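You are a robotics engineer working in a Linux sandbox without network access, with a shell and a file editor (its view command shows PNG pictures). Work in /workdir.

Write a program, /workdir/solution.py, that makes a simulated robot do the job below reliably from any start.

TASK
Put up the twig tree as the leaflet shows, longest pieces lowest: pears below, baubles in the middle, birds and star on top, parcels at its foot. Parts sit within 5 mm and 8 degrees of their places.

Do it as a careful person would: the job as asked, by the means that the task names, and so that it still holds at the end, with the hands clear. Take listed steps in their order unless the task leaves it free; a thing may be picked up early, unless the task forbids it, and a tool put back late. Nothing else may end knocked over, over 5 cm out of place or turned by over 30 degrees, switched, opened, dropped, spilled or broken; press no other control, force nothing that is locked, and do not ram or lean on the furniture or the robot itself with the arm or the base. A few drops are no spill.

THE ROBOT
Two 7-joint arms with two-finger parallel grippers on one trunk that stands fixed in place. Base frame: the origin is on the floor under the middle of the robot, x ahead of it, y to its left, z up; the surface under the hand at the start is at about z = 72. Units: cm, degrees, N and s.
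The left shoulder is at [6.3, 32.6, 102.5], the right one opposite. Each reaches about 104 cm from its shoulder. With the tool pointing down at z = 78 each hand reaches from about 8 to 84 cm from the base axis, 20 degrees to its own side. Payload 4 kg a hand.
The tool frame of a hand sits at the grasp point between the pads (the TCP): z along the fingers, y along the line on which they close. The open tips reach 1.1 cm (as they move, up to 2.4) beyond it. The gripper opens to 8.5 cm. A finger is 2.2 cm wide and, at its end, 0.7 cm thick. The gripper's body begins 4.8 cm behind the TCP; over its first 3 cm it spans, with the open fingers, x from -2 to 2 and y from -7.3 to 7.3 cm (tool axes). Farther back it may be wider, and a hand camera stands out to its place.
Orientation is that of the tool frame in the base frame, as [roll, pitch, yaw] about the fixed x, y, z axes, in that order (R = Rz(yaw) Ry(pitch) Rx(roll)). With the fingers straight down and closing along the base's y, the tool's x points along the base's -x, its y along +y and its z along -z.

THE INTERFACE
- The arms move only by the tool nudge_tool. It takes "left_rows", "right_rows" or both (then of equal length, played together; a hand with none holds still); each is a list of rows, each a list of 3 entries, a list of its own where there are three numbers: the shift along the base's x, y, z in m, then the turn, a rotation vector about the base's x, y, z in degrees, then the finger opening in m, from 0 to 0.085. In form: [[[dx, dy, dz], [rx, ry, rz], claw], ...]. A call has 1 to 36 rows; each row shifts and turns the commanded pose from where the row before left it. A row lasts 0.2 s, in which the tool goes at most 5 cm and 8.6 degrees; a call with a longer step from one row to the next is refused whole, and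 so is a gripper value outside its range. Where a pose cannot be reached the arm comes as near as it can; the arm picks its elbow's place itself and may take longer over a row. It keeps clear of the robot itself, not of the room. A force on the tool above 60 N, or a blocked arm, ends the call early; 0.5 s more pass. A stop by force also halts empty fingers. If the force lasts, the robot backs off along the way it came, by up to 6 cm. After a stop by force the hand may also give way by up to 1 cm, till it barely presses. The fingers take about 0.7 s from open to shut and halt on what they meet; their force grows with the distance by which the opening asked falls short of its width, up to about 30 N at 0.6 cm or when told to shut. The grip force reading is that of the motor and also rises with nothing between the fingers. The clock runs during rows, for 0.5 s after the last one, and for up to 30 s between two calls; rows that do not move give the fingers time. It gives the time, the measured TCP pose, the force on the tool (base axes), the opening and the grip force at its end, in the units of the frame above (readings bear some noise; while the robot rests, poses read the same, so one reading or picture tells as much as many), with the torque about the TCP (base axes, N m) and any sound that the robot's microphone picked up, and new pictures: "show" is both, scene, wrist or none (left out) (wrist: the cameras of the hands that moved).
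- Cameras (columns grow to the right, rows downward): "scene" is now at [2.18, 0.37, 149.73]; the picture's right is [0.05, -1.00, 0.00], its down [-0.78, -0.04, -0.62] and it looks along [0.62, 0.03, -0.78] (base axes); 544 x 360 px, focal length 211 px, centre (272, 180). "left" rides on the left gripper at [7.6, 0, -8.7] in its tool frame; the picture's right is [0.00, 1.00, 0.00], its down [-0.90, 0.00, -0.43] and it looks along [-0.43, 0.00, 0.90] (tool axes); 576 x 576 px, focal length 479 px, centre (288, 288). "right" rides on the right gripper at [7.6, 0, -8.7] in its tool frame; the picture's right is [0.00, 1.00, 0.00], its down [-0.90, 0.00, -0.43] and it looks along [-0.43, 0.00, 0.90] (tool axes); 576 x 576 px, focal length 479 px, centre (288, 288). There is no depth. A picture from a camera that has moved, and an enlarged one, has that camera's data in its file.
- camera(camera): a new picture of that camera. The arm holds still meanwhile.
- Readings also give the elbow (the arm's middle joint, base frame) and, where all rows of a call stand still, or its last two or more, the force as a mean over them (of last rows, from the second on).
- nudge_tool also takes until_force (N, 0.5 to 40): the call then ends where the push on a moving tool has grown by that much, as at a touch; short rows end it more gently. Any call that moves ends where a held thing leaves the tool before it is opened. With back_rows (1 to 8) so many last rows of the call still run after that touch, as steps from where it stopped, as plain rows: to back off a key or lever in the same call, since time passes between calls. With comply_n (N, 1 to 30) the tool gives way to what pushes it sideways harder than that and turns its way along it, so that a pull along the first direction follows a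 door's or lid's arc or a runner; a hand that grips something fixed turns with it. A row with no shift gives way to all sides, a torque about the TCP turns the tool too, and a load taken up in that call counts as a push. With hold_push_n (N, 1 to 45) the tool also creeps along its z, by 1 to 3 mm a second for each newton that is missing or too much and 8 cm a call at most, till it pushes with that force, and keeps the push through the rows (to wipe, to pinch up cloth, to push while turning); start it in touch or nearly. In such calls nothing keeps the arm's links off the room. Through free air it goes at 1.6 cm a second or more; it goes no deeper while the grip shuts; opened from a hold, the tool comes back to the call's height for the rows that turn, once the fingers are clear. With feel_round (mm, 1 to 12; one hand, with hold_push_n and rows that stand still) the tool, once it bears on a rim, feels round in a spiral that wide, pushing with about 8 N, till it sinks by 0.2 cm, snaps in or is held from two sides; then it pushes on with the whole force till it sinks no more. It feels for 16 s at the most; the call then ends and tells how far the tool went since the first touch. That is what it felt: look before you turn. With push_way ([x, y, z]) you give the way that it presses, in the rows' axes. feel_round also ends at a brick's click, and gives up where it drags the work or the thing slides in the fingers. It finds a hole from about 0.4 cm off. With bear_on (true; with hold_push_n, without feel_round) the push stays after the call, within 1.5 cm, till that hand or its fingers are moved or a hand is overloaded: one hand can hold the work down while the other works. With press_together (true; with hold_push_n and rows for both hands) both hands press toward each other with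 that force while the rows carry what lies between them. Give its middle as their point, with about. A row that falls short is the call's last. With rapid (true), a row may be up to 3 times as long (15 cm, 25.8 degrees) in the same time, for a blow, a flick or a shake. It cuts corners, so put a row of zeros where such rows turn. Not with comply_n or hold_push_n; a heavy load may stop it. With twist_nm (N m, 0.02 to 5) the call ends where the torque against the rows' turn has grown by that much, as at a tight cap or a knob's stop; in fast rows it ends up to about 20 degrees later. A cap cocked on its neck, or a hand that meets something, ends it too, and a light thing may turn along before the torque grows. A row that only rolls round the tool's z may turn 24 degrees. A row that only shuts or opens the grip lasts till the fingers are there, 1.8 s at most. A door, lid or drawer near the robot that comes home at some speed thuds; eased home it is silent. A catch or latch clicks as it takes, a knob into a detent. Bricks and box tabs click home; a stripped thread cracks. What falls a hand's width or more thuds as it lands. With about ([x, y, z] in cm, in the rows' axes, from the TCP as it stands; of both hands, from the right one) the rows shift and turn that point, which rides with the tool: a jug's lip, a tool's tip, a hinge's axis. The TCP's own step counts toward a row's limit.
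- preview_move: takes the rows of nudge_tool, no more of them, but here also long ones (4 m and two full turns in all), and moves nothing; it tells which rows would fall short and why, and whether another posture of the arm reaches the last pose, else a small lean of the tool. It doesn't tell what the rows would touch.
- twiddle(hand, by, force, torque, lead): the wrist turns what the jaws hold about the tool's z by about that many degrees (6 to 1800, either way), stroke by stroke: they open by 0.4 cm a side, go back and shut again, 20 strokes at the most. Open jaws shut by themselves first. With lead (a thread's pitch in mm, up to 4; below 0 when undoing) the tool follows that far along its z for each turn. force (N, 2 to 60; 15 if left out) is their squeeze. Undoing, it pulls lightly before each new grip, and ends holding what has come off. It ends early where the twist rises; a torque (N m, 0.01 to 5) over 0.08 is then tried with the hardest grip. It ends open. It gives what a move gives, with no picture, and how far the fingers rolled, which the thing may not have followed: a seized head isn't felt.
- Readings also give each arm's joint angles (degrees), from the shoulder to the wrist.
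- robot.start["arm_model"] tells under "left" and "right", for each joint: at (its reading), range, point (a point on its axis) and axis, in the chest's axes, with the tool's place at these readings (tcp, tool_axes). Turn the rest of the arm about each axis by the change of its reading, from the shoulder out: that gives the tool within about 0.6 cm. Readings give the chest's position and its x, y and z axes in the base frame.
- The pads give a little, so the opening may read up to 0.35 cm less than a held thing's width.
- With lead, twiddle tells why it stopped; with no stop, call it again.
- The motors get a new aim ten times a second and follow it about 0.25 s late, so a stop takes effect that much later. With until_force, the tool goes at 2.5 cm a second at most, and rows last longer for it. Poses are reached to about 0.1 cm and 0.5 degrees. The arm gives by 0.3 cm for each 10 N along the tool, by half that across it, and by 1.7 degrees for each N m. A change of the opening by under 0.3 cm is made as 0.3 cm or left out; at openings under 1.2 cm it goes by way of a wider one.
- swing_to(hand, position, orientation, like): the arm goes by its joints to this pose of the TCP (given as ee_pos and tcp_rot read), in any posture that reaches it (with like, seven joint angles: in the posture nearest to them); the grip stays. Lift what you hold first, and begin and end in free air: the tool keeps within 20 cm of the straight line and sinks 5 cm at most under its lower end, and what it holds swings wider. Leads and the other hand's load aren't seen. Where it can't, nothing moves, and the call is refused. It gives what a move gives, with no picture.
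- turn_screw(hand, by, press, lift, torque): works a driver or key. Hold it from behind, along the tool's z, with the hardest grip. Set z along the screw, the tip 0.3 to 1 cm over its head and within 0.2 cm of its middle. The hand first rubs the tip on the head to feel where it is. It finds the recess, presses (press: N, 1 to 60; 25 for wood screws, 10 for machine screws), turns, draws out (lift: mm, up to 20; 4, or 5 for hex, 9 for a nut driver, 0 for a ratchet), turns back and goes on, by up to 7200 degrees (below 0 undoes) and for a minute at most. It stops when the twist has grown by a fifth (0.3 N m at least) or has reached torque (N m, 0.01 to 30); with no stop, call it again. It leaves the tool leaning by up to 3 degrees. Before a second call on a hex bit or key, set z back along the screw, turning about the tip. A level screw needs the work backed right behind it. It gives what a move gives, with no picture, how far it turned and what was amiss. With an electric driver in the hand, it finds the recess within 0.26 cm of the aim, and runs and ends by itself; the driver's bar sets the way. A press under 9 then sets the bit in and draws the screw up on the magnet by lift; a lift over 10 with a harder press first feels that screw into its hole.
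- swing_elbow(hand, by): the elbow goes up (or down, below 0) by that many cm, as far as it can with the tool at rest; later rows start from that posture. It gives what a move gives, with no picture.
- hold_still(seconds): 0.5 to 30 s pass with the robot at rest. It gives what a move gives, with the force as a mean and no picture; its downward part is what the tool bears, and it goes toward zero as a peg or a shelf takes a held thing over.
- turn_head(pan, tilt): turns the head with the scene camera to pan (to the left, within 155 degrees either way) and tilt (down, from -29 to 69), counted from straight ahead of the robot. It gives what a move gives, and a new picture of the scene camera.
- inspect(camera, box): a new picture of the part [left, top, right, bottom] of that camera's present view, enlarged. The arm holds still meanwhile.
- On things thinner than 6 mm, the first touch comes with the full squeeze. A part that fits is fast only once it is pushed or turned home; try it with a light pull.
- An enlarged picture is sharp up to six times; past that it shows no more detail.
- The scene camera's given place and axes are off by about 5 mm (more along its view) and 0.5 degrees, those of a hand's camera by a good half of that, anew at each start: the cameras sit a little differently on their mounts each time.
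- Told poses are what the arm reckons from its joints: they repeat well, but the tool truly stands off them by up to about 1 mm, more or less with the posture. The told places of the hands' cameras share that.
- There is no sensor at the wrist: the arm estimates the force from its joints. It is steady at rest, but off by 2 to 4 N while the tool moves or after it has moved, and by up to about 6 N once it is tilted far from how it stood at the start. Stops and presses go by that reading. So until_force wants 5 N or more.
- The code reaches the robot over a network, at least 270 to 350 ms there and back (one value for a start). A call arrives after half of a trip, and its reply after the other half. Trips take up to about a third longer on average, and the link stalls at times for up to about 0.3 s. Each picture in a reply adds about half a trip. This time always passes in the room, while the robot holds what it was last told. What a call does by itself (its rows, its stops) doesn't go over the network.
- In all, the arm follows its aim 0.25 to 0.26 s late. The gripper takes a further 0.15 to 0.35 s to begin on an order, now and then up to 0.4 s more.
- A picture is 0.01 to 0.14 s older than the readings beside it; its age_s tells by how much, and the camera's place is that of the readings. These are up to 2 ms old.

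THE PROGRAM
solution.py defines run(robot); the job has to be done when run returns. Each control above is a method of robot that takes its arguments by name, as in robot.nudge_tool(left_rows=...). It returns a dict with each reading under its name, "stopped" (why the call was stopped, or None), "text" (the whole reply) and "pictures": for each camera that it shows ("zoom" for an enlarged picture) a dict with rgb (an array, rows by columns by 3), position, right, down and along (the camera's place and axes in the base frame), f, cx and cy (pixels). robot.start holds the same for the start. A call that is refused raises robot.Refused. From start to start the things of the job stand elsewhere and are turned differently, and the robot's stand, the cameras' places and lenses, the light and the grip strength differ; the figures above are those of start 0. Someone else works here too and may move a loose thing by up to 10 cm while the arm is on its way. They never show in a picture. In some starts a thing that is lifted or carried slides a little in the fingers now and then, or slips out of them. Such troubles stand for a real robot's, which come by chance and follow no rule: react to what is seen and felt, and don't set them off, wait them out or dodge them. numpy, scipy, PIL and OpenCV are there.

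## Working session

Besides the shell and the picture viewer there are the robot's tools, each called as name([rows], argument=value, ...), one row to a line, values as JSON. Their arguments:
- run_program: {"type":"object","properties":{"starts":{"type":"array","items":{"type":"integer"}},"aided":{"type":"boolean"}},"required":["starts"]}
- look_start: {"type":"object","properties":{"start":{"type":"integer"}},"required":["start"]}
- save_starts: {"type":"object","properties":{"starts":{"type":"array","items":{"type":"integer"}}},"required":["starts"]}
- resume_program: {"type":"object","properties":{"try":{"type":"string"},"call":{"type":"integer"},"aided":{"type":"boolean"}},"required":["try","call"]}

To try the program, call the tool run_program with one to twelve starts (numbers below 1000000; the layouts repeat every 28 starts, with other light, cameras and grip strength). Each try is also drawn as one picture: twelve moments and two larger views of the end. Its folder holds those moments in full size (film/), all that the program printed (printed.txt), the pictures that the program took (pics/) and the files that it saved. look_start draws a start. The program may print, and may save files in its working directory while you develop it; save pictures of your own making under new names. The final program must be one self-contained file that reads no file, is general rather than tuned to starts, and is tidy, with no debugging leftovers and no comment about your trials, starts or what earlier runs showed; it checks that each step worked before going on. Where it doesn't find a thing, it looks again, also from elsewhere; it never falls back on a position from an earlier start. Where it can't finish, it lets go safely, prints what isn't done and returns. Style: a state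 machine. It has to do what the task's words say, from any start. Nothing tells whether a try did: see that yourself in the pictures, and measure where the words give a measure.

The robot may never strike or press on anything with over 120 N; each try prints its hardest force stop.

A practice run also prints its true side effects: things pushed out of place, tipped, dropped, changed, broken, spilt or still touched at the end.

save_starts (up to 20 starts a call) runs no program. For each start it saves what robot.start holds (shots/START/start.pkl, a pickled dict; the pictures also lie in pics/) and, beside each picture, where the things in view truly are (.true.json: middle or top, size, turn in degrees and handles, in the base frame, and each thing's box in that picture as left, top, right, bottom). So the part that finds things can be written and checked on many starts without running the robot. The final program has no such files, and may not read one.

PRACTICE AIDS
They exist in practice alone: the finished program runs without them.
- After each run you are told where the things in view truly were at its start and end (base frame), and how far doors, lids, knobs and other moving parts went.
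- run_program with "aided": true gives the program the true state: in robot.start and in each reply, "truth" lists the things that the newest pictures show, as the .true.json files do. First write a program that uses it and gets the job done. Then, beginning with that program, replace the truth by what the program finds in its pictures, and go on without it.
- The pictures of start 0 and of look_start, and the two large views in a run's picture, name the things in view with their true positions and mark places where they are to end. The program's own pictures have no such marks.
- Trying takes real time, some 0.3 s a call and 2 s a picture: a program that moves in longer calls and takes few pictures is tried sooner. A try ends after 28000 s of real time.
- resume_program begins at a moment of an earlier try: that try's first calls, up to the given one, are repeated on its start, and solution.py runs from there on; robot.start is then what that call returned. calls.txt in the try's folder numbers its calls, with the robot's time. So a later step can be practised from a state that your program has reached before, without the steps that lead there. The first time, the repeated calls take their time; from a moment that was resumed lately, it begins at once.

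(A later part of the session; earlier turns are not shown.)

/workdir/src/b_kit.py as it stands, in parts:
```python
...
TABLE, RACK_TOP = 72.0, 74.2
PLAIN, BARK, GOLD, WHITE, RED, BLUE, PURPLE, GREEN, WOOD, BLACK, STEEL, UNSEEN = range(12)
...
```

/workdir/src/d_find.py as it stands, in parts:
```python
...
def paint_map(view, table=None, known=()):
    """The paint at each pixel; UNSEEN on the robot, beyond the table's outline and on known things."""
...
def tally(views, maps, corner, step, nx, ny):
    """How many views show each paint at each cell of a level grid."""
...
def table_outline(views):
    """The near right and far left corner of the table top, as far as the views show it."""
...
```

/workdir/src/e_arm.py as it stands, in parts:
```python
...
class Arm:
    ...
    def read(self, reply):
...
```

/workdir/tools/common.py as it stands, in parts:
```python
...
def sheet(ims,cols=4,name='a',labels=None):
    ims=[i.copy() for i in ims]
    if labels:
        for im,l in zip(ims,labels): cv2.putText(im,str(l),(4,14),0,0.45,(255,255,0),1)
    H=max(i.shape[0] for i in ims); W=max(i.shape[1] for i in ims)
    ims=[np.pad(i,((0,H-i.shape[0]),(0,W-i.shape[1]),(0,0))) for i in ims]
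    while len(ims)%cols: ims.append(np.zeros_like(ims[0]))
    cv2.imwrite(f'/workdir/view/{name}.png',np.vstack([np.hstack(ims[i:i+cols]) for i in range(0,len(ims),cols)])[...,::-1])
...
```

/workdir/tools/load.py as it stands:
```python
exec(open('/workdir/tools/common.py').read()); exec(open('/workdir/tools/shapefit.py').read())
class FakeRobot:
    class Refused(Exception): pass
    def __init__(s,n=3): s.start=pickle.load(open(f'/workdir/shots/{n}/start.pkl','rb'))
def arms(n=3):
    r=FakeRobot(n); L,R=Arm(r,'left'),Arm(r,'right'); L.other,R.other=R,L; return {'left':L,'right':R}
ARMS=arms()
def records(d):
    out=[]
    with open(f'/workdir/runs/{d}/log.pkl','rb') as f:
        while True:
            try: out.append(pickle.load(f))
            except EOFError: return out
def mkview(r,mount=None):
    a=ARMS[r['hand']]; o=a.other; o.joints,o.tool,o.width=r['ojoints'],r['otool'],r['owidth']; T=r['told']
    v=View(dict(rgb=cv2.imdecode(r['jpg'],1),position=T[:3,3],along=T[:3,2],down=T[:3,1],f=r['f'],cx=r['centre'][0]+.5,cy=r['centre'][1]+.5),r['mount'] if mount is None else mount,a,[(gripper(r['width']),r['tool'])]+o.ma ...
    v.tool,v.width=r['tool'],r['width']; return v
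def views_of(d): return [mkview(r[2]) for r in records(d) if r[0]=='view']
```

```bash
cd /workdir; cat src/c_fit.py; for s in 1 24 14; do grep "found" runs/015_start$s/out.txt | sed -n 2p | sed 's/np.float64//g; s/array//g' | cut -c1-1500; done; ls runs/015_start1
```

```text
# ---------------------------------------------------------------------------
# Pictures, and fitting shapes to the edges in them.
# ---------------------------------------------------------------------------

FREE, UPRIGHT, FIXED = (2, 2, 2, 30, 30, 30), (2, 2, 0.05, 0.2, 0.2, 30), (0.001,) * 6
VIEW_SLACK = (0.15, 0.15, 0.15, 0.25, 0.25, 0.25)
EDGE_STEP, WELL_FITTED = 0.035, 0.62
CONTRAST = np.array([[0.3, 0.45, 0.25], [2.2, -2.2, 0.0], [0.0, 1.6, -1.6]], np.float32)


class View:
    """A picture with its camera. `masks` lists (shape, pose) of what stands in front of the scene."""

    def __init__(self, picture, correction=None, hand=None, masks=()):
        self.rgb = np.ascontiguousarray(picture["rgb"], np.uint8)
        told = pose(picture["position"], frame(picture["along"], picture["down"]))
        self.told = told
        self.pose = told if correction is None else told @ correction
        self.f = float(picture["f"])
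        self.centre = np.array([picture["cx"] - 0.5, picture["cy"] - 0.5])
        self.size = np.array(self.rgb.shape[1::-1])
        self.hand = hand
        self.masks = list(masks)
        self._levels = {}

    @property
    def eye(self):
        return self.pose[:3, 3]

    def local(self, points):
        return (points - self.eye) @ self.pose[:3, :3]

    def project(self, points):
        p = self.local(np.asarray(points, float))
        return self.centre + self.f * p[..., :2] / np.maximum(p[..., 2:], 0.1)

    def inside(self, pixels, border=2):
        return ((pixels >= border) & (pixels < self.size - 1 - border)).all(-1)

    def ray(self, pixels):
        flat = (np.asarray(pixels, float) - self.centre) / self.f
        return unit(np.concatenate([flat, np.ones_like(flat[..., :1])], -1) @ self.pose[:3, :3].T)

    def on_level(self, pixels, z):
        ray = self.ray(pixels)
        return self.eye + ray * (z - self.eye[2]) / np.minimum(ray[..., 2:], -1e-3)

    def scale(self, point):
        """Pixels per cm at this point."""
        return self.f / max(self.local(point)[2], 1.0)

    def level(self, k):
        """The picture, halved k times, in channels that stress changes of hue."""
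        if k not in self._levels:
            if k == 0:
                rooted = np.sqrt(self.rgb.astype(np.float32) * np.float32(1 / 255) + np.float32(0.02))
                self._levels[0] = cv2.GaussianBlur(cv2.transform(rooted, CONTRAST), (0, 0), 0.7)
            else:
                self._levels[k] = cv2.pyrDown(self.level(k - 1))
        return self._levels[k]

    def ridges(self):
        """For eight directions, and for each pixel of the halved picture: how clear an edge runs across it."""
        slopes = np.array([cv2.Sobel(self.level(1), cv2.CV_32F, *order, scale=0.25) for order in ((1, 0), (0, 1))])
        steepest, layers = np.sqrt((slopes ** 2).sum((0, 3))), []
        for normal in (bearing(22.5 * k)[:2] for k in range(8)):
            slope = np.linalg.norm(np.tensordot(normal.astype(np.float32), slopes, 1), axis=2)
            step = np.round(normal[::-1]).astype(int)
            crest = (slope >= np.roll(slope, step, (0, 1))) & (slope >= np.roll(slope, -step, (0, 1)))
            layers.append(255 * crest * (slope > 0.85 * steepest) * slope ** 2 / (slope ** 2 + EDGE_STEP ** 2))
        return np.array(layers).astype(np.uint8)

    def hidden(self, points, others=()):
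        """Which points are covered by the masks or by these other (shape, pose)."""
        return hidden_from(self.eye, points, self.masks + list(others))


def hidden_from(eye, points, solids):
    """Which points these (shape, pose) hide from the eye."""
    covered = np.zeros(len(points), bool)
    sight = unit(points - eye)
    for shape, place in solids:
        near = np.linalg.norm(np.cross(sight, apply(place, shape.centre) - eye), axis=1) < shape.radius
        if near.any():
            back = inv(place)
            covered[near] |= shape.crossings(apply(back, eye), apply(back, points[near])).min(1) < 0.997
    return covered


class Outline:
    """Points on the edges of a shape that a view can see, with their normals in the picture."""

    def __init__(self, shape, place, view, spacing, others=()):
        ends, owners = [], []
        for k, points in enumerate(shape.solids):
            if k not in shape.blind:
                pixels = view.project(apply(place, points)).astype(np.float32)
                loop = points[cv2.convexHull(pixels, returnPoints=False)[:, 0]]
                ends.append(np.stack([loop, np.roll(loop, -1, axis=0)], 1))
                owners.append(np.full(len(loop), k))
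        eye = apply(inv(place), view.eye)
        facing = (unit(eye - shape.marks[:, 0]) * shape.marks[:, 2]).sum(1) > 0.15
        ends = np.vstack(ends + [shape.marks[facing, :2]])
        owners = np.concatenate(owners + [np.full(facing.sum(), -1)])
        pixels = view.project(apply(place, ends))
        sides = pixels[:, 1] - pixels[:, 0]
        lengths = np.linalg.norm(sides, axis=1) / np.where(owners < 0, 0.7 * spacing, spacing)
        run = np.cumsum(lengths)
        stops = np.arange(0.5, run[-1], max(1.0, run[-1] / 3000))
        side = np.searchsorted(run, stops)
        share = 1 - (run[side] - stops) / lengths[side]
        points = ends[side, 0] + share[:, None] * (ends[side, 1] - ends[side, 0])
        normals = unit(sides[side])[:, ::-1] * [1, -1]
        owners = owners[side]
        world = apply(place, points)
        keep = view.inside(view.project(world), 4) & (view.local(world)[:, 2] > 1)
        points, normals, owners, world = points[keep], normals[keep], owners[keep], world[keep]
        if len(points):
            entry = shape.crossings(eye, points)
            entry[np.flatnonzero(owners >= 0), owners[owners >= 0]] = np.inf
            sunk = (1 - entry) * np.linalg.norm(points - eye, axis=1)[:, None]
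            alike = (shape.paints[owners][:, None] == shape.paints) & (owners >= 0)[:, None]
            keep = ~((sunk > 0.08) | (alike & (sunk > -0.5))).any(1) & ~view.hidden(world, others)
            points, normals, owners = points[keep], normals[keep], owners[keep]
        self.points, self.normals, self.owners = points, normals, owners


def find_edges(view, pixels, normals, reach):
    """The three strongest edges within `reach` pixels along each normal: offsets and strengths (0 to 1)."""
    k = int(np.clip(np.log2(max(reach, 1) / 6), 0, 4))
    step = 2.0 ** k
    half = int(np.ceil(reach / step)) + 2
    line = pixels[:, None] / step + np.arange(-half, half + 1)[:, None] * normals[:, None]
    sideways = 1.5 * normals[:, None, ::-1] * [1, -1]
    profile = sum(cv2.remap(view.level(k), (line + s * sideways).astype(np.float32), None, cv2.INTER_LINEAR,
                            borderMode=cv2.BORDER_REPLICATE) for s in (-1, 0, 1)) / 3
    slope = np.linalg.norm(profile[:, 2:] - profile[:, :-2], axis=2)
    before, here, after = slope[:, :-2], slope[:, 1:-1], slope[:, 2:]
    peaks = np.where((here >= before) & (here > after), here, 0)
    offsets = np.arange(2 - half, half - 1) + 0.5 * (before - after) / np.minimum(before - 2 * here + after, -1e-9)
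    best = np.argsort(-peaks, axis=1)[:, :3]
    peaks = np.take_along_axis(peaks, best, 1) ** 2
    offsets = np.where(peaks > 0, np.take_along_axis(offsets, best, 1), 0)
    return offsets * step, peaks / (peaks + EDGE_STEP ** 2)


class Body:
    """A shape with a pose to be fitted to these views. `slack` gives how far it may lie from its first pose:
    cm along, then degrees about, the `axes` (those of the base frame if left out) through the `pivot`.
    A fit leaves in `hits`, for each view, how well each point of the outline is confirmed."""

    def __init__(self, shape, place, views, slack=FREE, axes=np.eye(3), pivot=None):
        self.shape, self.pose, self.first, self.views = shape, place, place, list(views)
        self.pivot = shape.centre if pivot is None else np.asarray(pivot, float)
        self.sway = np.kron(np.eye(2), axes) * np.r_[slack[:3], np.radians(slack[3:])]
        self.prior = np.linalg.inv(self.sway @ self.sway.T)
        self.hits = {}

    @property
    def seen(self):
        return sum(map(len, self.hits.values()))

    @property
    def score(self):
        """The share of the outline that is confirmed."""
        return float(sum(hits.sum() for hits in self.hits.values()) / max(self.seen, 1))

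    @property
    def evidence(self):
        return (self.score - 0.35) * self.seen - 2 * np.log1p(self.drift() @ self.prior @ self.drift())

    def drift(self):
        return np.r_[apply(self.pose, self.pivot) - apply(self.first, self.pivot),
                     cv2.Rodrigues(self.pose[:3, :3] @ self.first[:3, :3].T)[0][:, 0]]

    def move(self, step):
        rot, centre = cv2.Rodrigues(step[3:].copy())[0], apply(self.pose, self.pivot)
        self.pose = pose(centre + step[:3] - rot @ centre, rot) @ self.pose

    def outline(self, view, count, others):
        scale = view.scale(apply(self.pose, self.shape.centre))
        return Outline(self.shape, self.pose, view, np.clip(scale * self.shape.radius * 7 / count, 2.0, 10.0), others)


def surroundings(body, bodies, others):
    return [(other.shape, other.pose) for other in bodies if other is not body] + list(others)


def fit(bodies, reaches=(0.5, 0.25, 0.12, 0.06), others=(), loose=(), count=120):
    """Moves the bodies till their outlines lie on the pictures' edges, searching `reaches` cm wide in turn.

    `loose` lists (views, slack): groups of views whose camera may shift and turn by so much, together.
    Returns the correction found for each group.
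    """
    size = 6 * (len(bodies) + len(loose))
    group = {id(view): k for k, (members, _) in enumerate(loose) for view in members}
    corrections = [np.eye(4) for _ in loose]
    for reach in reaches:
        sights = []
        for b, body in enumerate(bodies):
            for view in body.views:
                scale = view.scale(apply(body.pose, body.shape.centre))
                outline = body.outline(view, count, surroundings(body, bodies, others))
                if len(outline.points) > 3:
                    pixels = view.project(apply(body.pose, outline.points))
                    width = max(reach * scale, 2.5)
                    offsets, strengths = find_edges(view, pixels, outline.normals, width)
                    found = (pixels * outline.normals).sum(1)[:, None] + offsets
                    sights.append((b, view, outline, found, strengths, width, scale))
        for narrowing in (0.8, 0.55, 0.4, 0.3):
            normal, pull = np.zeros((size, size)), np.zeros(size)
            for b, view, outline, found, strengths, width, scale in sights:
                body, rot = bodies[b], view.pose[:3, :3]
                world = apply(body.pose, outline.points)
                local = view.local(world)
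                flat = local[:, :2] / local[:, 2:]
                misses = found - ((view.centre + view.f * flat) * outline.normals).sum(1)[:, None]
                trust = strengths / (1 + (misses / (width * narrowing)) ** 2) ** 2
                pick = np.arange(len(world)), trust.argmax(1)
                weight = trust[pick] / (width * 0.6) ** 2
                slope = np.column_stack([outline.normals, -(flat * outline.normals).sum(1)]) * view.f / local[:, 2:]
                rows = np.zeros((len(world), size))
                rows[:, 6 * b:6 * b + 3] = slope @ rot.T
                rows[:, 6 * b + 3:6 * b + 6] = np.cross(world - apply(body.pose, body.pivot), slope @ rot.T)
                if id(view) in group:
                    c = 6 * (len(bodies) + group[id(view)])
                    rows[:, c:c + 6] = -np.hstack([slope, np.cross(local, slope)])
                normal += rows.T @ (rows * weight[:, None])
                pull += rows.T @ (weight * misses[pick])
            priors = [(body.prior, body.drift()) for body in bodies]
            priors += [(np.diag(np.r_[slack[:3], np.radians(slack[3:])] ** -2.0),
                        np.r_[t[:3, 3], cv2.Rodrigues(t[:3, :3])[0][:, 0]])
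                       for (_, slack), t in zip(loose, corrections)]
            for k, (prior, drift) in enumerate(priors):
                normal[6 * k:6 * k + 6, 6 * k:6 * k + 6] += prior
                pull[6 * k:6 * k + 6] -= prior @ drift
            steps = np.linalg.solve(normal, pull).reshape(-1, 6)
            for body, step in zip(bodies, steps):
                body.move(step)
            for k, step in enumerate(steps[len(bodies):]):
                change = pose(step[:3], cv2.Rodrigues(step[3:].copy())[0])
                corrections[k] = corrections[k] @ change
                for view in loose[k][0]:
                    view.pose = view.pose @ change
    for b, body in enumerate(bodies):
        body.hits = {}
        for _, view, outline, found, strengths, width, scale in (sight for sight in sights if sight[0] == b):
            misses = found - (view.project(apply(body.pose, outline.points)) * outline.normals).sum(1)[:, None]
            body.hits[view] = (strengths * (np.abs(misses) < max(1.2, 0.035 * scale))).max(1)
    return corrections


def scan(body, views, others, sweep):
    """Steps, up to `sweep` times the body's slack, that bring its outline near edges which run the same way.
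    The best three that differ are returned."""
    def agreement(steps, tolerance):
        rots, total = Rotation.from_rotvec(steps[:, 3:]).as_matrix(), np.zeros(len(steps))
        for view, arms, bins in sights:
            reach = 2 * int(np.clip(tolerance * view.scale(centre) / 2, 1, 8)) + 1
            near = np.array([cv2.blur(cv2.dilate(layer, np.ones((reach, reach))), (reach, reach)) for layer in view.ridges])
            pixels = view.project(arms @ rots.transpose(0, 2, 1) + (centre + steps[:, :3])[:, None]) / 2 + 0.5
            columns, rows = np.clip(pixels, 0, view.size // 2 - 1).astype(int).transpose(2, 0, 1)
            total += near[bins, rows, columns].sum(1)
        return total

    centre, sights, rng = apply(body.pose, body.pivot), [], np.random.default_rng(0)
    for view in views:
        outline = body.outline(view, 80, others)
        bins = np.round(np.arctan2(outline.normals[:, 1], outline.normals[:, 0]) / np.pi * 8).astype(int) % 8
        sights.append((view, apply(body.pose, outline.points) - centre, bins))
    steps = np.zeros((1, 6))
    for share, tolerance in ((0.6, 0.16), (0.2, 0.11), (0.07, 0.07)):
        tried = steps[:, None] + rng.normal(size=(len(steps), 2400 // len(steps), 6)) @ body.sway.T * sweep * share
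        tried = tried.reshape(-1, 6)
        tried, steps = tried[np.argsort(-agreement(tried, tolerance))], []
        while len(tried) and len(steps) < 16:
            steps.append(tried[0])
            tried = tried[np.linalg.norm((tried - tried[0]) * np.repeat([1, 0.6 * body.shape.radius], 3), axis=1) > 0.2]
        steps = np.array(steps)
    return steps[:3]


def locate(bodies, others=(), loose=(), sweep=3.0):
    """Fits the bodies together, the `loose` views giving way a little. A body that fits poorly in some view
    is scanned for, and fitted again from the likely places."""
    def attempt(reaches):
        fit(bodies, reaches, others, [([view], VIEW_SLACK) for view in loose])
        return sum(body.evidence for body in bodies), [(body.pose, body.hits) for body in bodies], [v.pose for v in loose]

    def restore(state):
        for body, (place, hits) in zip(bodies, state[1]):
            body.pose, body.hits = place, hits
        for view, place in zip(loose, state[2]):
            view.pose = place

    first = 0, [(body.pose, {}) for body in bodies], [view.pose for view in loose]
    best = attempt((0.3, 0.15, 0.08, 0.05))
    for start in (first, None):
        for body in bodies:
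            restore(best)
            if min((hits.mean() for hits in body.hits.values() if len(hits) > 15), default=1) > WELL_FITTED:
                continue
            begin = start or best
            restore(begin)
            for step in scan(body, body.views, surroundings(body, bodies, others), sweep / (1 if start else 2)):
                restore(begin)
                body.move(step)
                best = max(best, attempt((0.2, 0.1, 0.05)), key=lambda state: state[0])
    restore(best)
[60 107s r202 c46] found [('bird', (0.95), ([ 59.34, -30.58,  71.97])), ('bauble', (0.94), ([ 67.32, -24.36,  71.96])), ('bird', (0.93), ([ 46.48, -19.21,  71.96])), ('star', (0.93), ([ 74.83, -10.03,  74.13])), ('pear', (0.91), ([ 65.38, -30.76,  71.95])), ('pear', (0.87), ([ 61.39, -22.72,  71.96])), ('red parcel', (0.85), ([ 52.18, -31.65,  71.95])), ('short trunk piece', (0.84), ([ 60.09, -10.16,  74.11])), ('purple parcel', (0.83), ([ 53.31, -23.  ,  71.92])), ('bauble', (0.8), ([ 73.1 , -16.53,  71.97])), ('long trunk piece', (0.8), ([ 65.57, -15.55,  73.45])), ('medium branch', (0.77), ([71.19, 26.89, 74.17])), ('medium trunk piece', (0.71), ([ 42.31, -10.39,  73.47])), ('short branch', (0.59), ([68.86, 12.05, 72.56])), ('medium branch', (0.57), ([74.66,  1.66, 73.34])), ('long branch', (0.56), ([34.58, 36.59, 73.48])), ('short branch', (0.54), ([60.48, 20.35, 72.66])), ('long branch', (0.46), ([44.76, 22.7 , 73.43]))] of 19
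[60 102s r201 c47] found [('bauble', (0.97), ([ 63.17, -30.37,  71.92])), ('bird', (0.9), ([ 57.2 , -30.02,  71.95])), ('bird', (0.88), ([ 62.12, -25.35,  71.96])), ('medium trunk piece', (0.83), ([ 52.09, -15.51,  74.06])), ('short trunk piece', (0.77), ([72.74, -7.67, 73.49])), ('star', (0.75), ([ 74.17, -15.5 ,  74.13])), ('purple parcel', (0.73), ([ 43.22, -24.45,  71.86])), ('pear', (0.7), ([ 67.42, -22.97,  71.8 ])), ('short branch', (0.68), ([67.2 , 29.71, 73.21])), ('long branch', (0.67), ([71.45, -0.56, 73.56])), ('medium branch', (0.66), ([42.78, 20.33, 72.72])), ('short branch', (0.66), ([54.88, 36.2 , 72.61])), ('medium branch', (0.61), ([78.95, 28.5 , 73.21])), ('long branch', (0.6), ([29.66, 13.46, 73.5 ])), ('white parcel', (0.56), ([ 37.33, -28.71,  72.38])), ('long trunk piece', (0.36), ([ 65.6 , -15.44,  85.13]))] of 19
[60 101s r195 c45] found [('bauble', (1.0), ([ 72.84, -25.37,  71.96])), ('bauble', (0.98), ([ 86.98, -31.89,  71.98])), ('bird', (0.95), ([ 53.94, -28.93,  71.97])), ('bird', (0.93), ([ 70.23, -17.75,  71.99])), ('pear', (0.92), ([ 83.13, -20.02,  71.99])), ('long trunk piece', (0.84), ([ 71.58, -10.83,  74.15])), ('purple parcel', (0.82), ([ 64.33, -25.35,  71.94])), ('short trunk piece', (0.82), ([ 64.17, -10.57,  74.15])), ('star', (0.81), ([ 82.83, -12.55,  73.56])), ('white parcel', (0.75), ([ 45.13, -19.8 ,  71.94])), ('medium trunk piece', (0.66), ([ 45.25, -10.44,  73.48])), ('medium branch', (0.65), ([75.93, 23.48, 73.77])), ('short branch', (0.62), ([57.36, -1.44, 72.7 ])), ('medium branch', (0.58), ([85.95, 40.77, 72.54])), ('short branch', (0.57), ([64.42, 43.65, 72.64])), ('long branch', (0.56), ([58.66, 17.35, 73.57])), ('long branch', (0.56), ([43.06, 23.18, 73.57]))] of 19
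calls.txt
film
film.png
log.pkl
out.txt
pics
printed.txt
solution.py
```

```bash
cd /workdir; ls shots/1 shots/1/pics; python3 - <<'E'
import json,glob
for s in (1,24,14):
    seen={}
    for f in glob.glob(f'/workdir/shots/{s}/pics/*.true.json'):
        d=json.load(open(f))
        for t in (d if isinstance(d,list) else d.get('things',[])):
            seen[t['name']]=t
    print(s,[(k,v.get('middle') or v.get('top')) for k,v in seen.items() if 'parcel' in k or 'base' in k])
E
head -5 runs/015_start1/calls.txt
```

```text
shots/1:
pics
start.pkl

shots/1/pics:
000_left.json
000_left.png
000_left.true.json
000_right.json
000_right.png
000_right.true.json
000_scene.json
000_scene.png
000_scene.true.json
1 [('tree base', None), ('tiny parcel', None)]
24 [('tree base', None), ('tiny parcel', None)]
14 [('tree base', None), ('tiny parcel', None)]
1 4.4 s swing_to
2 6.4 s swing_to
3 8.5 s nudge_tool
4 8.8 s camera
5 11.2 s nudge_tool
```

View /workdir/runs/015_start1/film.png

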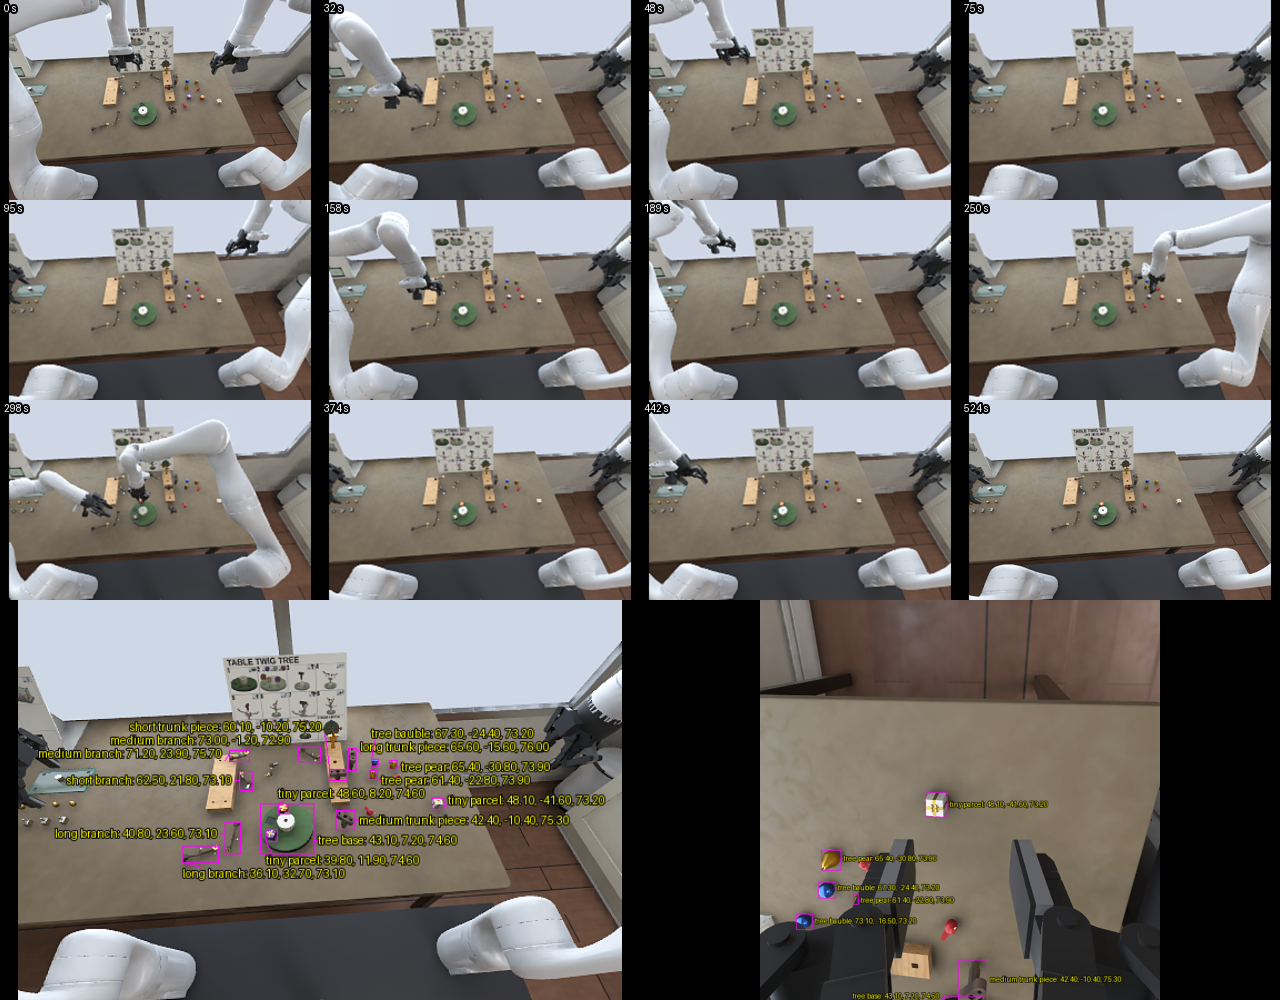

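```bash
cd /workdir; cat > exp/t1.py <<'E'
exec(open('/workdir/tools/load.py').read())
ims=[]
for d in sys.argv[1:]:
    vs=views_of(d)[2:26]
    print(d,table_outline(vs).ravel())
    corner = np.array([0, -80, TABLE])
    counts = tally(vs, [paint_map(view) for view in vs], corner, 0.5, 260, 320)
    m=(counts[PLAIN] > 0.5 * counts.sum(0)).astype(np.uint8)*200+(counts.sum(0)>0)*55
    ims.append(np.dstack([m.astype(np.uint8)]*3))
sheet(ims,4)
E
python3 exp/t1.py 015_start1 015_start24 015_start14 015_start10
```

```text
015_start1 [ 25.  -31.5  99.5  67.5]
015_start24 [ 25.5 -31.   99.5  67. ]
015_start14 [ 26.  -31.5 104.5  67.5]
015_start10 [ 25.  -31.5  99.5  67. ]
```

View /workdir/view/a.png

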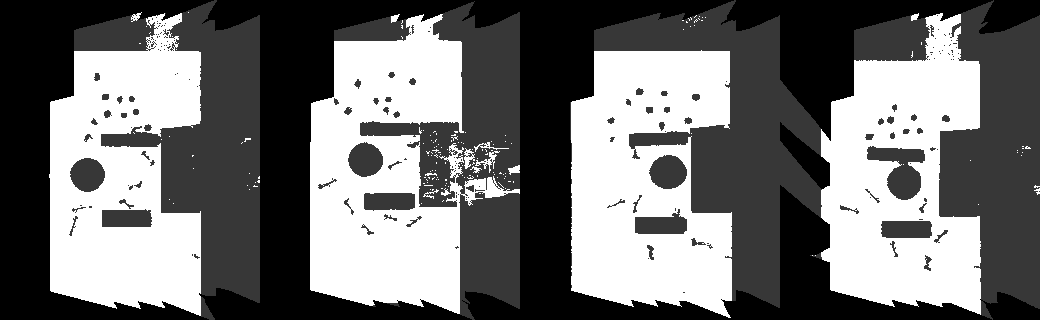

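```bash
cd /workdir; cat src/f_route.py; cat src/e_arm.py; sed -n 1,32p runs/015_start1/out.txt | cut -c1-150
```

```text
# ---------------------------------------------------------------------------
# Keeping clear of things, and finding ways through the air.
# ---------------------------------------------------------------------------

AMPLE = 3.0
ROBOT_FRONT = 17.0


class Clutter:
    """What stands around, as clouds of (points, pad): each point keeps things off by its pad.
    Unless it is `free`, the table and the robot's trunk count as well."""

    def __init__(self, clouds, free=False):
        self.free = free
        self.points = np.vstack([points for points, _ in clouds]).astype(np.float32)
        self.pads = np.concatenate([np.full(len(points), pad, np.float32) for points, pad in clouds])
        self.squares = (self.points ** 2).sum(1)

    def room(self, shape, place, table=True):
        """How far a shape at this pose stays from everything, up to AMPLE."""
        centre = apply(place, shape.centre).astype(np.float32)
        near = self.squares - 2 * self.points @ centre + centre @ centre < (shape.radius + AMPLE + self.pads) ** 2
        local, pads = apply(inv(place), self.points[near]), self.pads[near]
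        near = (np.abs(local - shape.centre) - shape.half).max(1, initial=0) < AMPLE + pads
        room = (shape.heights(local[near]) - pads[near]).min(initial=AMPLE)
        if self.free:
            return float(room)
        low = apply(place, shape.firm_points).min(0)
        return float(min(room, low[0] - ROBOT_FRONT, low[2] - TABLE if table else AMPLE))

    def arm_room(self, spine):
        high = self.points[:, 2] + self.pads > spine[:, 2].min() - 6 - AMPLE
        spans = cdist(spine, self.points[high]) - self.pads[high]
        return float(min(spans.min(initial=99), spine[:, 2].min() - TABLE) - 6)

    def hand_room(self, arm, tool):
        """The room around a hand at this pose, with what it carries."""
        room = self.room(gripper(max(arm.width, arm.opening)), tool)
        return min(room, self.room(arm.load.kind.shape, tool @ inv(arm.hold.tool))) if arm.load else room


class Router:
    """Finds a way for an arm to a goal. A route is a list of legs, each a posture to set out from and a path."""

    def __init__(self, arm, goal, clutter):
        self.arm, self.start, self.goal, self.clutter = arm, arm.tool, goal, clutter
        self.ends = [(end, max(clutter.hand_room(arm, end), -1)) for end in (arm.tool, goal)]
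        self.arm_need = min(1.0, clutter.arm_room(arm.spine(arm.joints)) - 0.3)
        self._lines = {}

    def line(self, a, b):
        """The straight path between two poses, rolling so that the last joint keeps off its stop; None if it is blocked."""
        def clear(tool):
            need = min(room - 0.2 * abs(room) + (gap(tool, end)[0] / 14) ** 3 for end, room in self.ends)
            return self.clutter.hand_room(arm, tool) > min(need, 1.5) - 0.03

        arm, key = self.arm, a.tobytes() + b.tobytes()
        if key not in self._lines:
            rolls = arm.postures([a, b])[:, 6]
            if a is self.start:
                rolls[0] = arm.joints[6]
            laps = round((arm.side * (rolls[1] - rolls[0]) - swing_and_roll(a, b)[1]) / 360)
            path = glide(a, b, laps=laps)
            within_reach = joint_room(arm.postures(path) * [1, 1, 1, 1, 1, 1, 0]).min() > -12
            self._lines[key] = path if within_reach and all(map(clear, glide(a, b, 2.0, 6, laps))) else None
        return self._lines[key]

    def detours(self):
        """Lists of poses to pass through, the plain ones first."""
        def raised(end, z, back):
            inward = unit((centre - end[:3, 3]) * [1, 1, 0])
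            return shifted(end, back * inward + max(z - end[2, 3], 0) * EZ)

        start, goal, rng = self.start, self.goal, np.random.default_rng(0)
        centre, top = np.array([40, 30 * self.arm.side, 100]), max(start[2, 3], goal[2, 3])
        yield []
        for z, back in ((top, 0), (top + 5, 0), (top + 10, 0), (top + 5, 10), (top + 16, 5), (top + 10, 20), (106, 12)):
            first, last = raised(start, z, back), raised(goal, z, back)
            yield from ([first], [last], [first, last])
        moves = [far * way for way in [EZ, *directions(40)[:24]] for far in (7, 16)]
        firsts = [way for way in [backed(start, 8)] + [shifted(start, by) for by in moves] if self.line(start, way)]
        lasts = [way for way in [backed(goal, 8)] + [shifted(goal, by) for by in moves] if self.line(way, goal)]
        for k in range(240 if firsts and lasts else 0):
            first, last = firsts[rng.integers(len(firsts))], lasts[rng.integers(len(lasts))]
            middle = centre + rng.uniform(-1, 1, 3) * [14, 30, 12]
            yield [[first, last], [first, pose(middle, start[:3, :3]), pose(middle, goal[:3, :3]), last],
                   [first, raised(first, *rng.uniform((95, 0), (114, 15))), raised(last, *rng.uniform((95, 0), (114, 15))), last],
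                   [first, pose(middle, DOWN @ turn(EZ * rng.uniform(-180, 180))), last]][k % 4]

    def leg(self, joints, tool, path):
        """A posture at this pose from which the arm follows the path well, and the posture at its end; or None."""
        arm, ways = self.arm, []
        swivel = arm.swivel(joints)
        for wanted in (None, SWIVEL, 80, 35):
            start = joints
            if wanted and abs(wanted - swivel) > 10 and swivel > 0:
                guess = joints + wrap(arm.postures(tool, wanted) - arm.postures(tool, swivel))
                start = (arm.follow(guess, [tool] * 2) or [None])[-1]
            elif wanted:
                continue
            postures = start is not None and arm.follow(start, path)
            if postures and all(self.clutter.arm_room(arm.spine(q)) > self.arm_need for q in [start] + postures[::-2]):
                ways.append((max(abs(arm.swivel(q) - SWIVEL) for q in postures[::-3]), start, postures[-1]))
                if ways[-1][0] < 28:
                    break
        stray, start, end = min(ways, key=lambda way: way[0], default=(np.inf, None, None))
        return (None if start is joints else start, end) if stray < max(46, abs(swivel - SWIVEL) + 3) else None

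    def route(self, then=(), tries=None):
        """A route from whose end the arm can go on through the poses `then`; or None. Its last leg has no path."""
        onward = [tool for a, b in zip([self.goal, *then], then) for tool in glide(a, b)] or [self.goal]
        for between in itertools.islice(self.detours(), tries):
            corners = [self.start] + [c for c in between if min(max(gap(c, end)) for end, _ in self.ends) > 0.01] + [self.goal]
            if not all(self.line(a, b) for a, b in zip(corners, corners[1:])):
                continue
            joints, legs = self.arm.joints, []
            for tool, path in zip(corners, [*map(self.line, corners, corners[1:]), onward]):
                leg = self.leg(joints, tool, path)
                if not leg:
                    break
                legs.append((leg[0], [] if path is onward else path))
                joints = leg[1]
            else:
                return legs
        return None
# ---------------------------------------------------------------------------
# The arms: kinematics, and the robot's controls.
# ---------------------------------------------------------------------------

UPPER_ARM, FOREARM, WRIST_TO_TCP = 42.08, 31.43, 30.95
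JOINT_LOW = np.array([-172, -123, -172, 14, -172, 10, -171])
JOINT_HIGH = np.array([172, 123, 172, 142, 172, 114, 171])
SWIVEL = 55.0
DOWN = np.diag([-1.0, 1.0, -1.0])
CAMERA = pose((7.635, 0, -8.665), frame((-0.4302, 0, 0.9024), (-0.9024, 0, -0.4302)))


class Arm:
    """One arm with its hand and camera."""

    def __init__(self, robot, name):
        self.robot, self.name = robot, name
        self.side = 1 if name == "left" else -1
        model = robot.start["arm_model"][name]
        chest = pose(robot.start["chest position"], np.transpose(robot.start["chest axes"]))
        self.rest_joints = np.array(model["at"], float)
        self.rest_points, self.rest_axes = apply(chest, model["point"]), unit(model["axis"]) @ chest[:3, :3].T
        self.rest_tool = chest @ pose(model["tcp"], frame(model["tool_axes"][2], model["tool_axes"][1]))
        self.skews = np.cross(np.eye(3), self.rest_axes[:, None])
        self.shoulder = self.rest_points[1]
        self.home = pose((40, 54 * self.side, 104), turn(EY * -8) @ turn(EZ * -90 * self.side) @ DOWN)
        self.mount = np.eye(4)
        self.other = self.load = self.hold = None
        self.bias, self.sightings = np.zeros(3), 0
        self.read(robot.start)
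        self.agree_with(View(robot.start["pictures"][name]))
        self.opening = min(self.width, 8.5)

    def read(self, reply):
        def reading(key):
            return np.array(reply[f"{self.name}_{key}"], float)

        rot = Rotation.from_euler("xyz", reading("tcp_rot"), degrees=True).as_matrix()
        self.tool = pose(reading("ee_pos") + self.bias, rot)
        self.joints = reading("joint angles")
        self.width, self.force = float(reading("width")), reading("wrist_force")

    def agree_with(self, view):
        """Takes the tool's pose from a new picture's camera, and learns the steady offset of the readings from that."""
        tool = view.told @ inv(CAMERA)
        self.sightings += 1
        self.bias = self.bias + (tool - self.tool)[:3, 3] / min(self.sightings, 8)
        self.tool = tool

    @property
    def load_pose(self):
        return self.tool @ inv(self.hold.tool)

    def holds_on(self):
        """Whether the fingers are still kept apart by their load."""
        return self.width > max(self.hold.width - 0.6, 0.25)

    def chain(self, joints):
        """The tool's pose, and a point on each joint's axis, and those axes."""
        change = np.radians(joints - self.rest_joints)[:, None, None]
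        links = np.tile(np.eye(4), (7, 1, 1))
        links[:, :3, :3] += np.sin(change) * self.skews + (1 - np.cos(change)) * self.skews @ self.skews
        links[:, :3, 3] = self.rest_points - (links[:, :3, :3] @ self.rest_points[..., None])[..., 0]
        for k in range(1, 7):
            links[k] = links[k - 1] @ links[k]
        points = (links[:, :3, :3] @ self.rest_points[..., None])[..., 0] + links[:, :3, 3]
        return links[6] @ self.rest_tool, points, (links[:, :3, :3] @ self.rest_axes[..., None])[..., 0]

    def swivel_axes(self, wrist):
        line = unit(wrist - self.shoulder)
        up = unit(EZ - line[..., 2:] * line)
        return line, up, self.side * np.cross(up, line)

    def swivel(self, joints):
        """How far the elbow leans outward from its highest place."""
        elbow, wrist = self.chain(joints)[1][[3, 5]]
        _, up, out = self.swivel_axes(wrist)
        return float(np.degrees(np.arctan2((elbow - self.shoulder) @ out, (elbow - self.shoulder) @ up)))

    def postures(self, tools, swivel=SWIVEL):
        """Joint angles, to a few degrees, for a stack of tool poses. Out of reach, the elbow's angle is 0."""
        def between(a, b, axis):
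            return np.arctan2((np.cross(a, b) * axis).sum(-1), (a * b).sum(-1))

        tools = np.asarray(tools)
        hand = tools[..., :3, 2]
        wrist = tools[..., :3, 3] - WRIST_TO_TCP * hand
        span = np.linalg.norm(wrist - self.shoulder, axis=-1, keepdims=True).clip(12, UPPER_ARM + FOREARM - 1e-3)
        line, up, out = self.swivel_axes(wrist)
        along = (UPPER_ARM ** 2 - FOREARM ** 2 + span ** 2) / (2 * span)
        cos, sin, _ = bearing(swivel)
        upper = unit(along * line + np.sqrt(UPPER_ARM ** 2 - along ** 2) * (cos * up + sin * out))
        fore = unit(span * line - UPPER_ARM * upper)
        hinges = [unit(np.cross(a, b)) for a, b in ((EZ, upper), (upper, fore), (fore, hand))]
        return [-self.side, 1, self.side, 1, self.side, 1, self.side] * np.degrees(np.stack([
            between(EY, hinges[0], EZ), between(EZ, upper, hinges[0]), between(hinges[0], hinges[1], upper),
            between(upper, fore, hinges[1]), between(hinges[1], hinges[2], fore), between(fore, hand, hinges[2]),
            between(hinges[2], -tools[..., :3, 1], hand)], -1))

    def ease(self, tools):
        """By how many degrees the joints stay clear of their limits over the usual range of the elbow;
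        less where the wrist comes near the robot's trunk."""
        wrist = tools[..., :2, 3] - WRIST_TO_TCP * tools[..., :2, 2]
        rooms = [joint_room(self.postures(tools, SWIVEL + more)) for more in (-10, 10)]
        return np.min(rooms + [3 * (np.linalg.norm(wrist, axis=-1) - 27), 3 * (wrist[..., 0] - 14)], axis=0)

    def follow(self, joints, path):
        """The postures along a path, as the robot picks them (least joint motion); None past a limit."""
        postures = []
        for target in path:
            for share in (0.5, 1.0):
                tool, points, axes = self.chain(joints)
                jacobian = np.hstack([np.cross(axes, tool[:3, 3] - points), axes]).T
                error = np.r_[target[:3, 3] - tool[:3, 3], cv2.Rodrigues(target[:3, :3] @ tool[:3, :3].T)[0][:, 0]]
                joints = joints + share * np.degrees(jacobian.T @ np.linalg.solve(jacobian @ jacobian.T, error))
            if joint_room(joints) < min(0, joint_room(self.joints) - 0.5):
                return None
            postures.append(joints)
        return postures

    def spine(self, joints):
        """Points along the arm's links, from the middle of the upper arm to the back of the hand."""
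        tool, points, _ = self.chain(joints)
        corners = [points[2], points[3], points[5], apply(tool, (0, 0, -20))]
        return np.vstack([np.linspace(a, b, n) for a, b, n in zip(corners, corners[1:], (5, 8, 4))])

    def call(self, control, **arguments):
        try:
            reply = getattr(self.robot, control)(**arguments)
        except self.robot.Refused as refusal:
            raise Trouble(f"{control} was refused: {refusal}") from refusal
        for arm in (self, self.other):
            if f"{arm.name}_ee_pos" in reply:
                arm.read(reply)
        return reply

    def play(self, path, start=None, **options):
        """Runs through these poses, a row each. Returns why the robot stopped early, or None."""
        poses = [self.tool if start is None else start] + list(path)
        rows = [[((b[:3, 3] - a[:3, 3]) / 100).tolist(), turn_vector(b[:3, :3] @ a[:3, :3].T).tolist(),
                 self.opening / 100] for a, b in zip(poses, poses[1:])]
        for k in range(0, len(rows), 36):
            stopped = self.call("nudge_tool", **{f"{self.name}_rows": rows[k:k + 36]}, **options)["stopped"]
            if stopped:
                return stopped
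        return None

    def slide(self, target, step=2.0, **options):
        """Goes straight to a pose."""
        return self.play(glide(self.tool, target, step, min(8.0, 4 * step)), **options)

    def grip(self, opening):
        self.opening = float(np.clip(opening, 0, 8.5))
        self.play([self.tool])

    def swing(self, target):
        """Goes to a pose by its joints, to end in the usual posture."""
        self.call("swing_to", hand=self.name, position=target[:3, 3].tolist(),
                  orientation=Rotation.from_matrix(target[:3, :3]).as_euler("xyz", degrees=True).tolist(),
                  like=self.postures(target).tolist())

    def set_elbow(self, joints):
        """Swings the elbow to where it is in this posture."""
        rise = self.chain(joints)[1][3, 2] - self.chain(self.joints)[1][3, 2]
        if abs(rise) > 1:
            self.call("swing_elbow", hand=self.name, by=float(rise))

    def masks(self):
        """This arm as (shape, pose), for what it hides in a picture."""
        elbow, wrist = self.chain(self.joints)[1][[3, 5]]
        links = [(rod(elbow, wrist, 6, 5.5, 8), BLACK), (rod(wrist, apply(self.tool, (0, 0, -20)), 5.5, 4.5, 8), BLACK)]
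        return [(gripper(self.width), self.tool), (Shape(links), np.eye(4))]

    def clouds(self, tool=None):
        """This arm and its load as something to keep clear of: as it stands, or at another pose."""
        joints, tool = (self.joints, self.tool) if tool is None else (self.postures(tool), tool)
        clouds = [(self.spine(joints), 7.0), (apply(tool, gripper(np.ceil(self.width)).skin(1.2)), 0.5)]
        return clouds + [(apply(tool @ inv(self.hold.tool), self.load.kind.shape.skin(0.45)), 0.3)] if self.load else clouds

    def picture(self, target=None, radius=0.0):
        """A picture from this hand, enlarged to show `radius` around the target if one is given."""
        zoom, lens = 1, self.robot.start["pictures"][self.name]
        size = len(lens["rgb"])
        if target is not None:
            local = apply(inv(self.tool @ CAMERA @ self.mount), target)
            zoom = max([1] + [z for z in (1.5, 2, 3, 4) if size / z > 2 * radius * lens["f"] / local[2]])
        if zoom > 1:
            side = int(size / zoom)
            corner = np.clip(size / 2 + lens["f"] * local[:2] / local[2] - side / 2, 0, size - side).astype(int)
            shot = self.call("inspect", camera=self.name, box=[*corner.tolist(), *(corner + side).tolist()])
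            picture = shot["pictures"]["zoom"]
        else:
            picture = self.call("camera", camera=self.name)["pictures"][self.name]
        view = View(picture, self.mount, self)
        self.agree_with(view)
        view.masks = [(gripper(self.width), self.tool)] + self.other.masks()
        view.tool, view.width = self.tool, self.width
        DEV.view(view)  #D
        return view


def joint_room(joints):
    return np.minimum(joints - JOINT_LOW, JOINT_HIGH - joints).min(-1)


def swing_and_roll(a, b):
    """The turn from pose a to pose b: the swing of the z axis (a rotation vector), and the roll about it."""
    swing = swing_between(a[:3, 2], b[:3, 2])
    return swing, yaw_of((turn(swing) @ a[:3, :3]).T @ b[:3, :3])


def glide(a, b, step=4.0, turn_step=8.0, laps=0):
    """Poses on the straight way from a to b, with `laps` more full turns about the tool's axis."""
    swing, roll = swing_and_roll(a, b)
    roll += 360 * laps
    shift = b[:3, 3] - a[:3, 3]
    count = int(max(np.linalg.norm(shift) / step, np.hypot(np.linalg.norm(swing), roll) / turn_step)) + 1
    return [pose(a[:3, 3] + t * shift, turn(t * swing) @ a[:3, :3] @ turn(t * roll * EZ))
            for t in np.arange(1, count + 1) / count]


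[0 0s r0 c4] == SURVEY 
[4 8s r8 c4] fingers 0.895883321762085 7
[7 13s r13 c4] fingers 0.9460241198539734 1
[10 25s r23 c4] drive right 34 (0.11934087048019781, 0.22360681889963813) [-74.   13.5 -48.   97.5   7.1  66.2 -65.2] 13
[12 29s r26 c4] drive left 2 (0.01169320152332143, 0.141421379671547) [ -82.2   43.  -101.2  107.8   42.2   84.2  152.1] 59
[14 32s r30 c4] drive left 5 (0.06313173606454382, 0.3162277224102464) [-57.1  30.2 -95.5 111.2  31.7  74.3 131.4] 41
[16 34s r33 c4] drive left 5 (0.1366152943349107, 0.5101068240553515) [-12.   30.5 -75.2  99.3  30.7  74.9 110.4] 37
[18 36s r36 c4] drive left 3 (0.04982225250071367, 0.44721344451805733) [ -7.   41.2 -67.6  80.6  37.6  83.  120.4] 45
[20 39s r38 c4] drive left 5 (0.09029511498542492, 0.28284267251934964) [-37.7  37.6 -75.8  91.7  36.8  79.9 138.2] 44
[22 42s r41 c4] drive left 5 (0.06819603979537557, 0.22360675866031637) [-59.9  42.1 -78.9  88.7  41.4  83.5 158.8] 50
[24 45s r45 c4] drive left 3 (0.13410244764081988, 0.24502018365900416) [-40.7  51.3 -69.3  62.9  46.9  92.3 164. ] 55
[26 48s r49 c5] drive left 5 (0.11822804037641267, 0.29999999999809657) [-23.4  49.3 -68.3  66.3  44.8  90.4 144.9] 52
[28 51s r52 c5] drive left 5 (0.06689482684638282, 0.4472133739671715) [  0.7  52.7 -64.   54.4  46.   93.7 132.5] 53
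[30 54s r55 c5] drive left 3 (0.08576354622724623, 0.2651773754824246) [  2.8  54.7 -60.7  49.4  55.8  83.4 135.5] 52
[32 57s r59 c5] drive left 5 (0.07827542252710913, 0.18759858854851777) [-21.   50.8 -65.2  62.8  53.   77.3 146.3] 51
[34 59s r61 c5] drive left 5 (0.05029681487039413, 0.10000000284302576) [-38.1  53.5 -67.9  59.   51.9  78.2 165.1] 55
[37 70s r70 c5] drive left 34 (0.22421264630867316, 0.2000000448399927) [-83.   17.7 -61.7  96.8  13.2  67.6 -70.8] 20
[40 83s r85 c7] drive right 34 (0.17345496018007217, 0.2236067957610121) [ -10.2   57.9 -107.6   99.8   54.9   99.4   82.5] 81
[43 87s r89 c7] drive right 4 (0.012525626679831819, 0.24487768284769149) [ -9.5  49.3 -82.   80.6  48.5  90.2 112. ] 60
[45 90s r92 c7] drive right 5 (0.06044305898613902, 0.17325541556520727) [-38.7  49.3 -91.7  91.9  49.4  90.  126. ] 64
[47 92s r95 c7] drive right 5 (0.1258257466308973, 0.2236067207837628) [-60.3  54.5 -95.9  88.9  54.4  95.3 147.8] 71
[49 94s r98 c7] drive right 4 (0.12278364531583656, 0.3743054906115205) [-41.9  60.  -87.5  62.2  61.7 101.7 157.4] 74
[51 97s r101 c7] drive right 5 (0.0883668442621914, 0.24487771609464581) [-25.   57.6 -85.4  66.2  58.5  99.1 137.6] 71
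[53 100s r104 c7] drive right 5 (0.1199556152876768, 0.3743055051491027) [ -1.   59.1 -79.9  53.8  59.5 100.6 126.8] 69
[55 102s r106 c7] drive right 3 (0.11089826833928719, 0.43024278425432166) [  1.2  60.2 -76.   48.6  69.7  90.2 132.1] 67
[57 104s r109 c7] drive right 5 (0.13483735030821142, 0.28284262322589937) [-23.2  58.4 -82.2  62.8  67.8  86.  140.8] 69
[59 107s r111 c7] drive right 5 (0.05882628229869304, 0.30727876108877034) [-39.8  61.  -85.2  59.1  67.5  86.5 159.5] 73
[60 107s r123 c13] loc 0.1s | base v4:0.89/451 v5:0.95/375 v14:0.82/352 v3:0.76/295 [.01 .00 -.15 0.1 -0.0 -0.0]
[60 107s r123 c13] loc 0.1s | branch rack v9:0.95/218 v6:0.94/197 v10:0.87/140 v8:0.91/163 [.00 .00 -.00 -0.0 -0.0 -0.0]
[60 107s r123 c13] loc 0.1s | trunk holder v20:0.92/211 v15:0.91/180 v14:0.86/165 v19:0.80/152 [.01 -.00 -.11 -0.1 -0.1 0.0]
[60 107s r132 c17] found [('leaflet', np.float64(0.46), array([80.07,  5.1 , 71.9 ]))] of 1
[60 107s r202 c46] found [('bird', np.float64(0.95), array([ 59.34, -30.58,  71.97])), ('bauble', np.float64(0.94), array([ 67.32, -24.36,  71.96])), 
```

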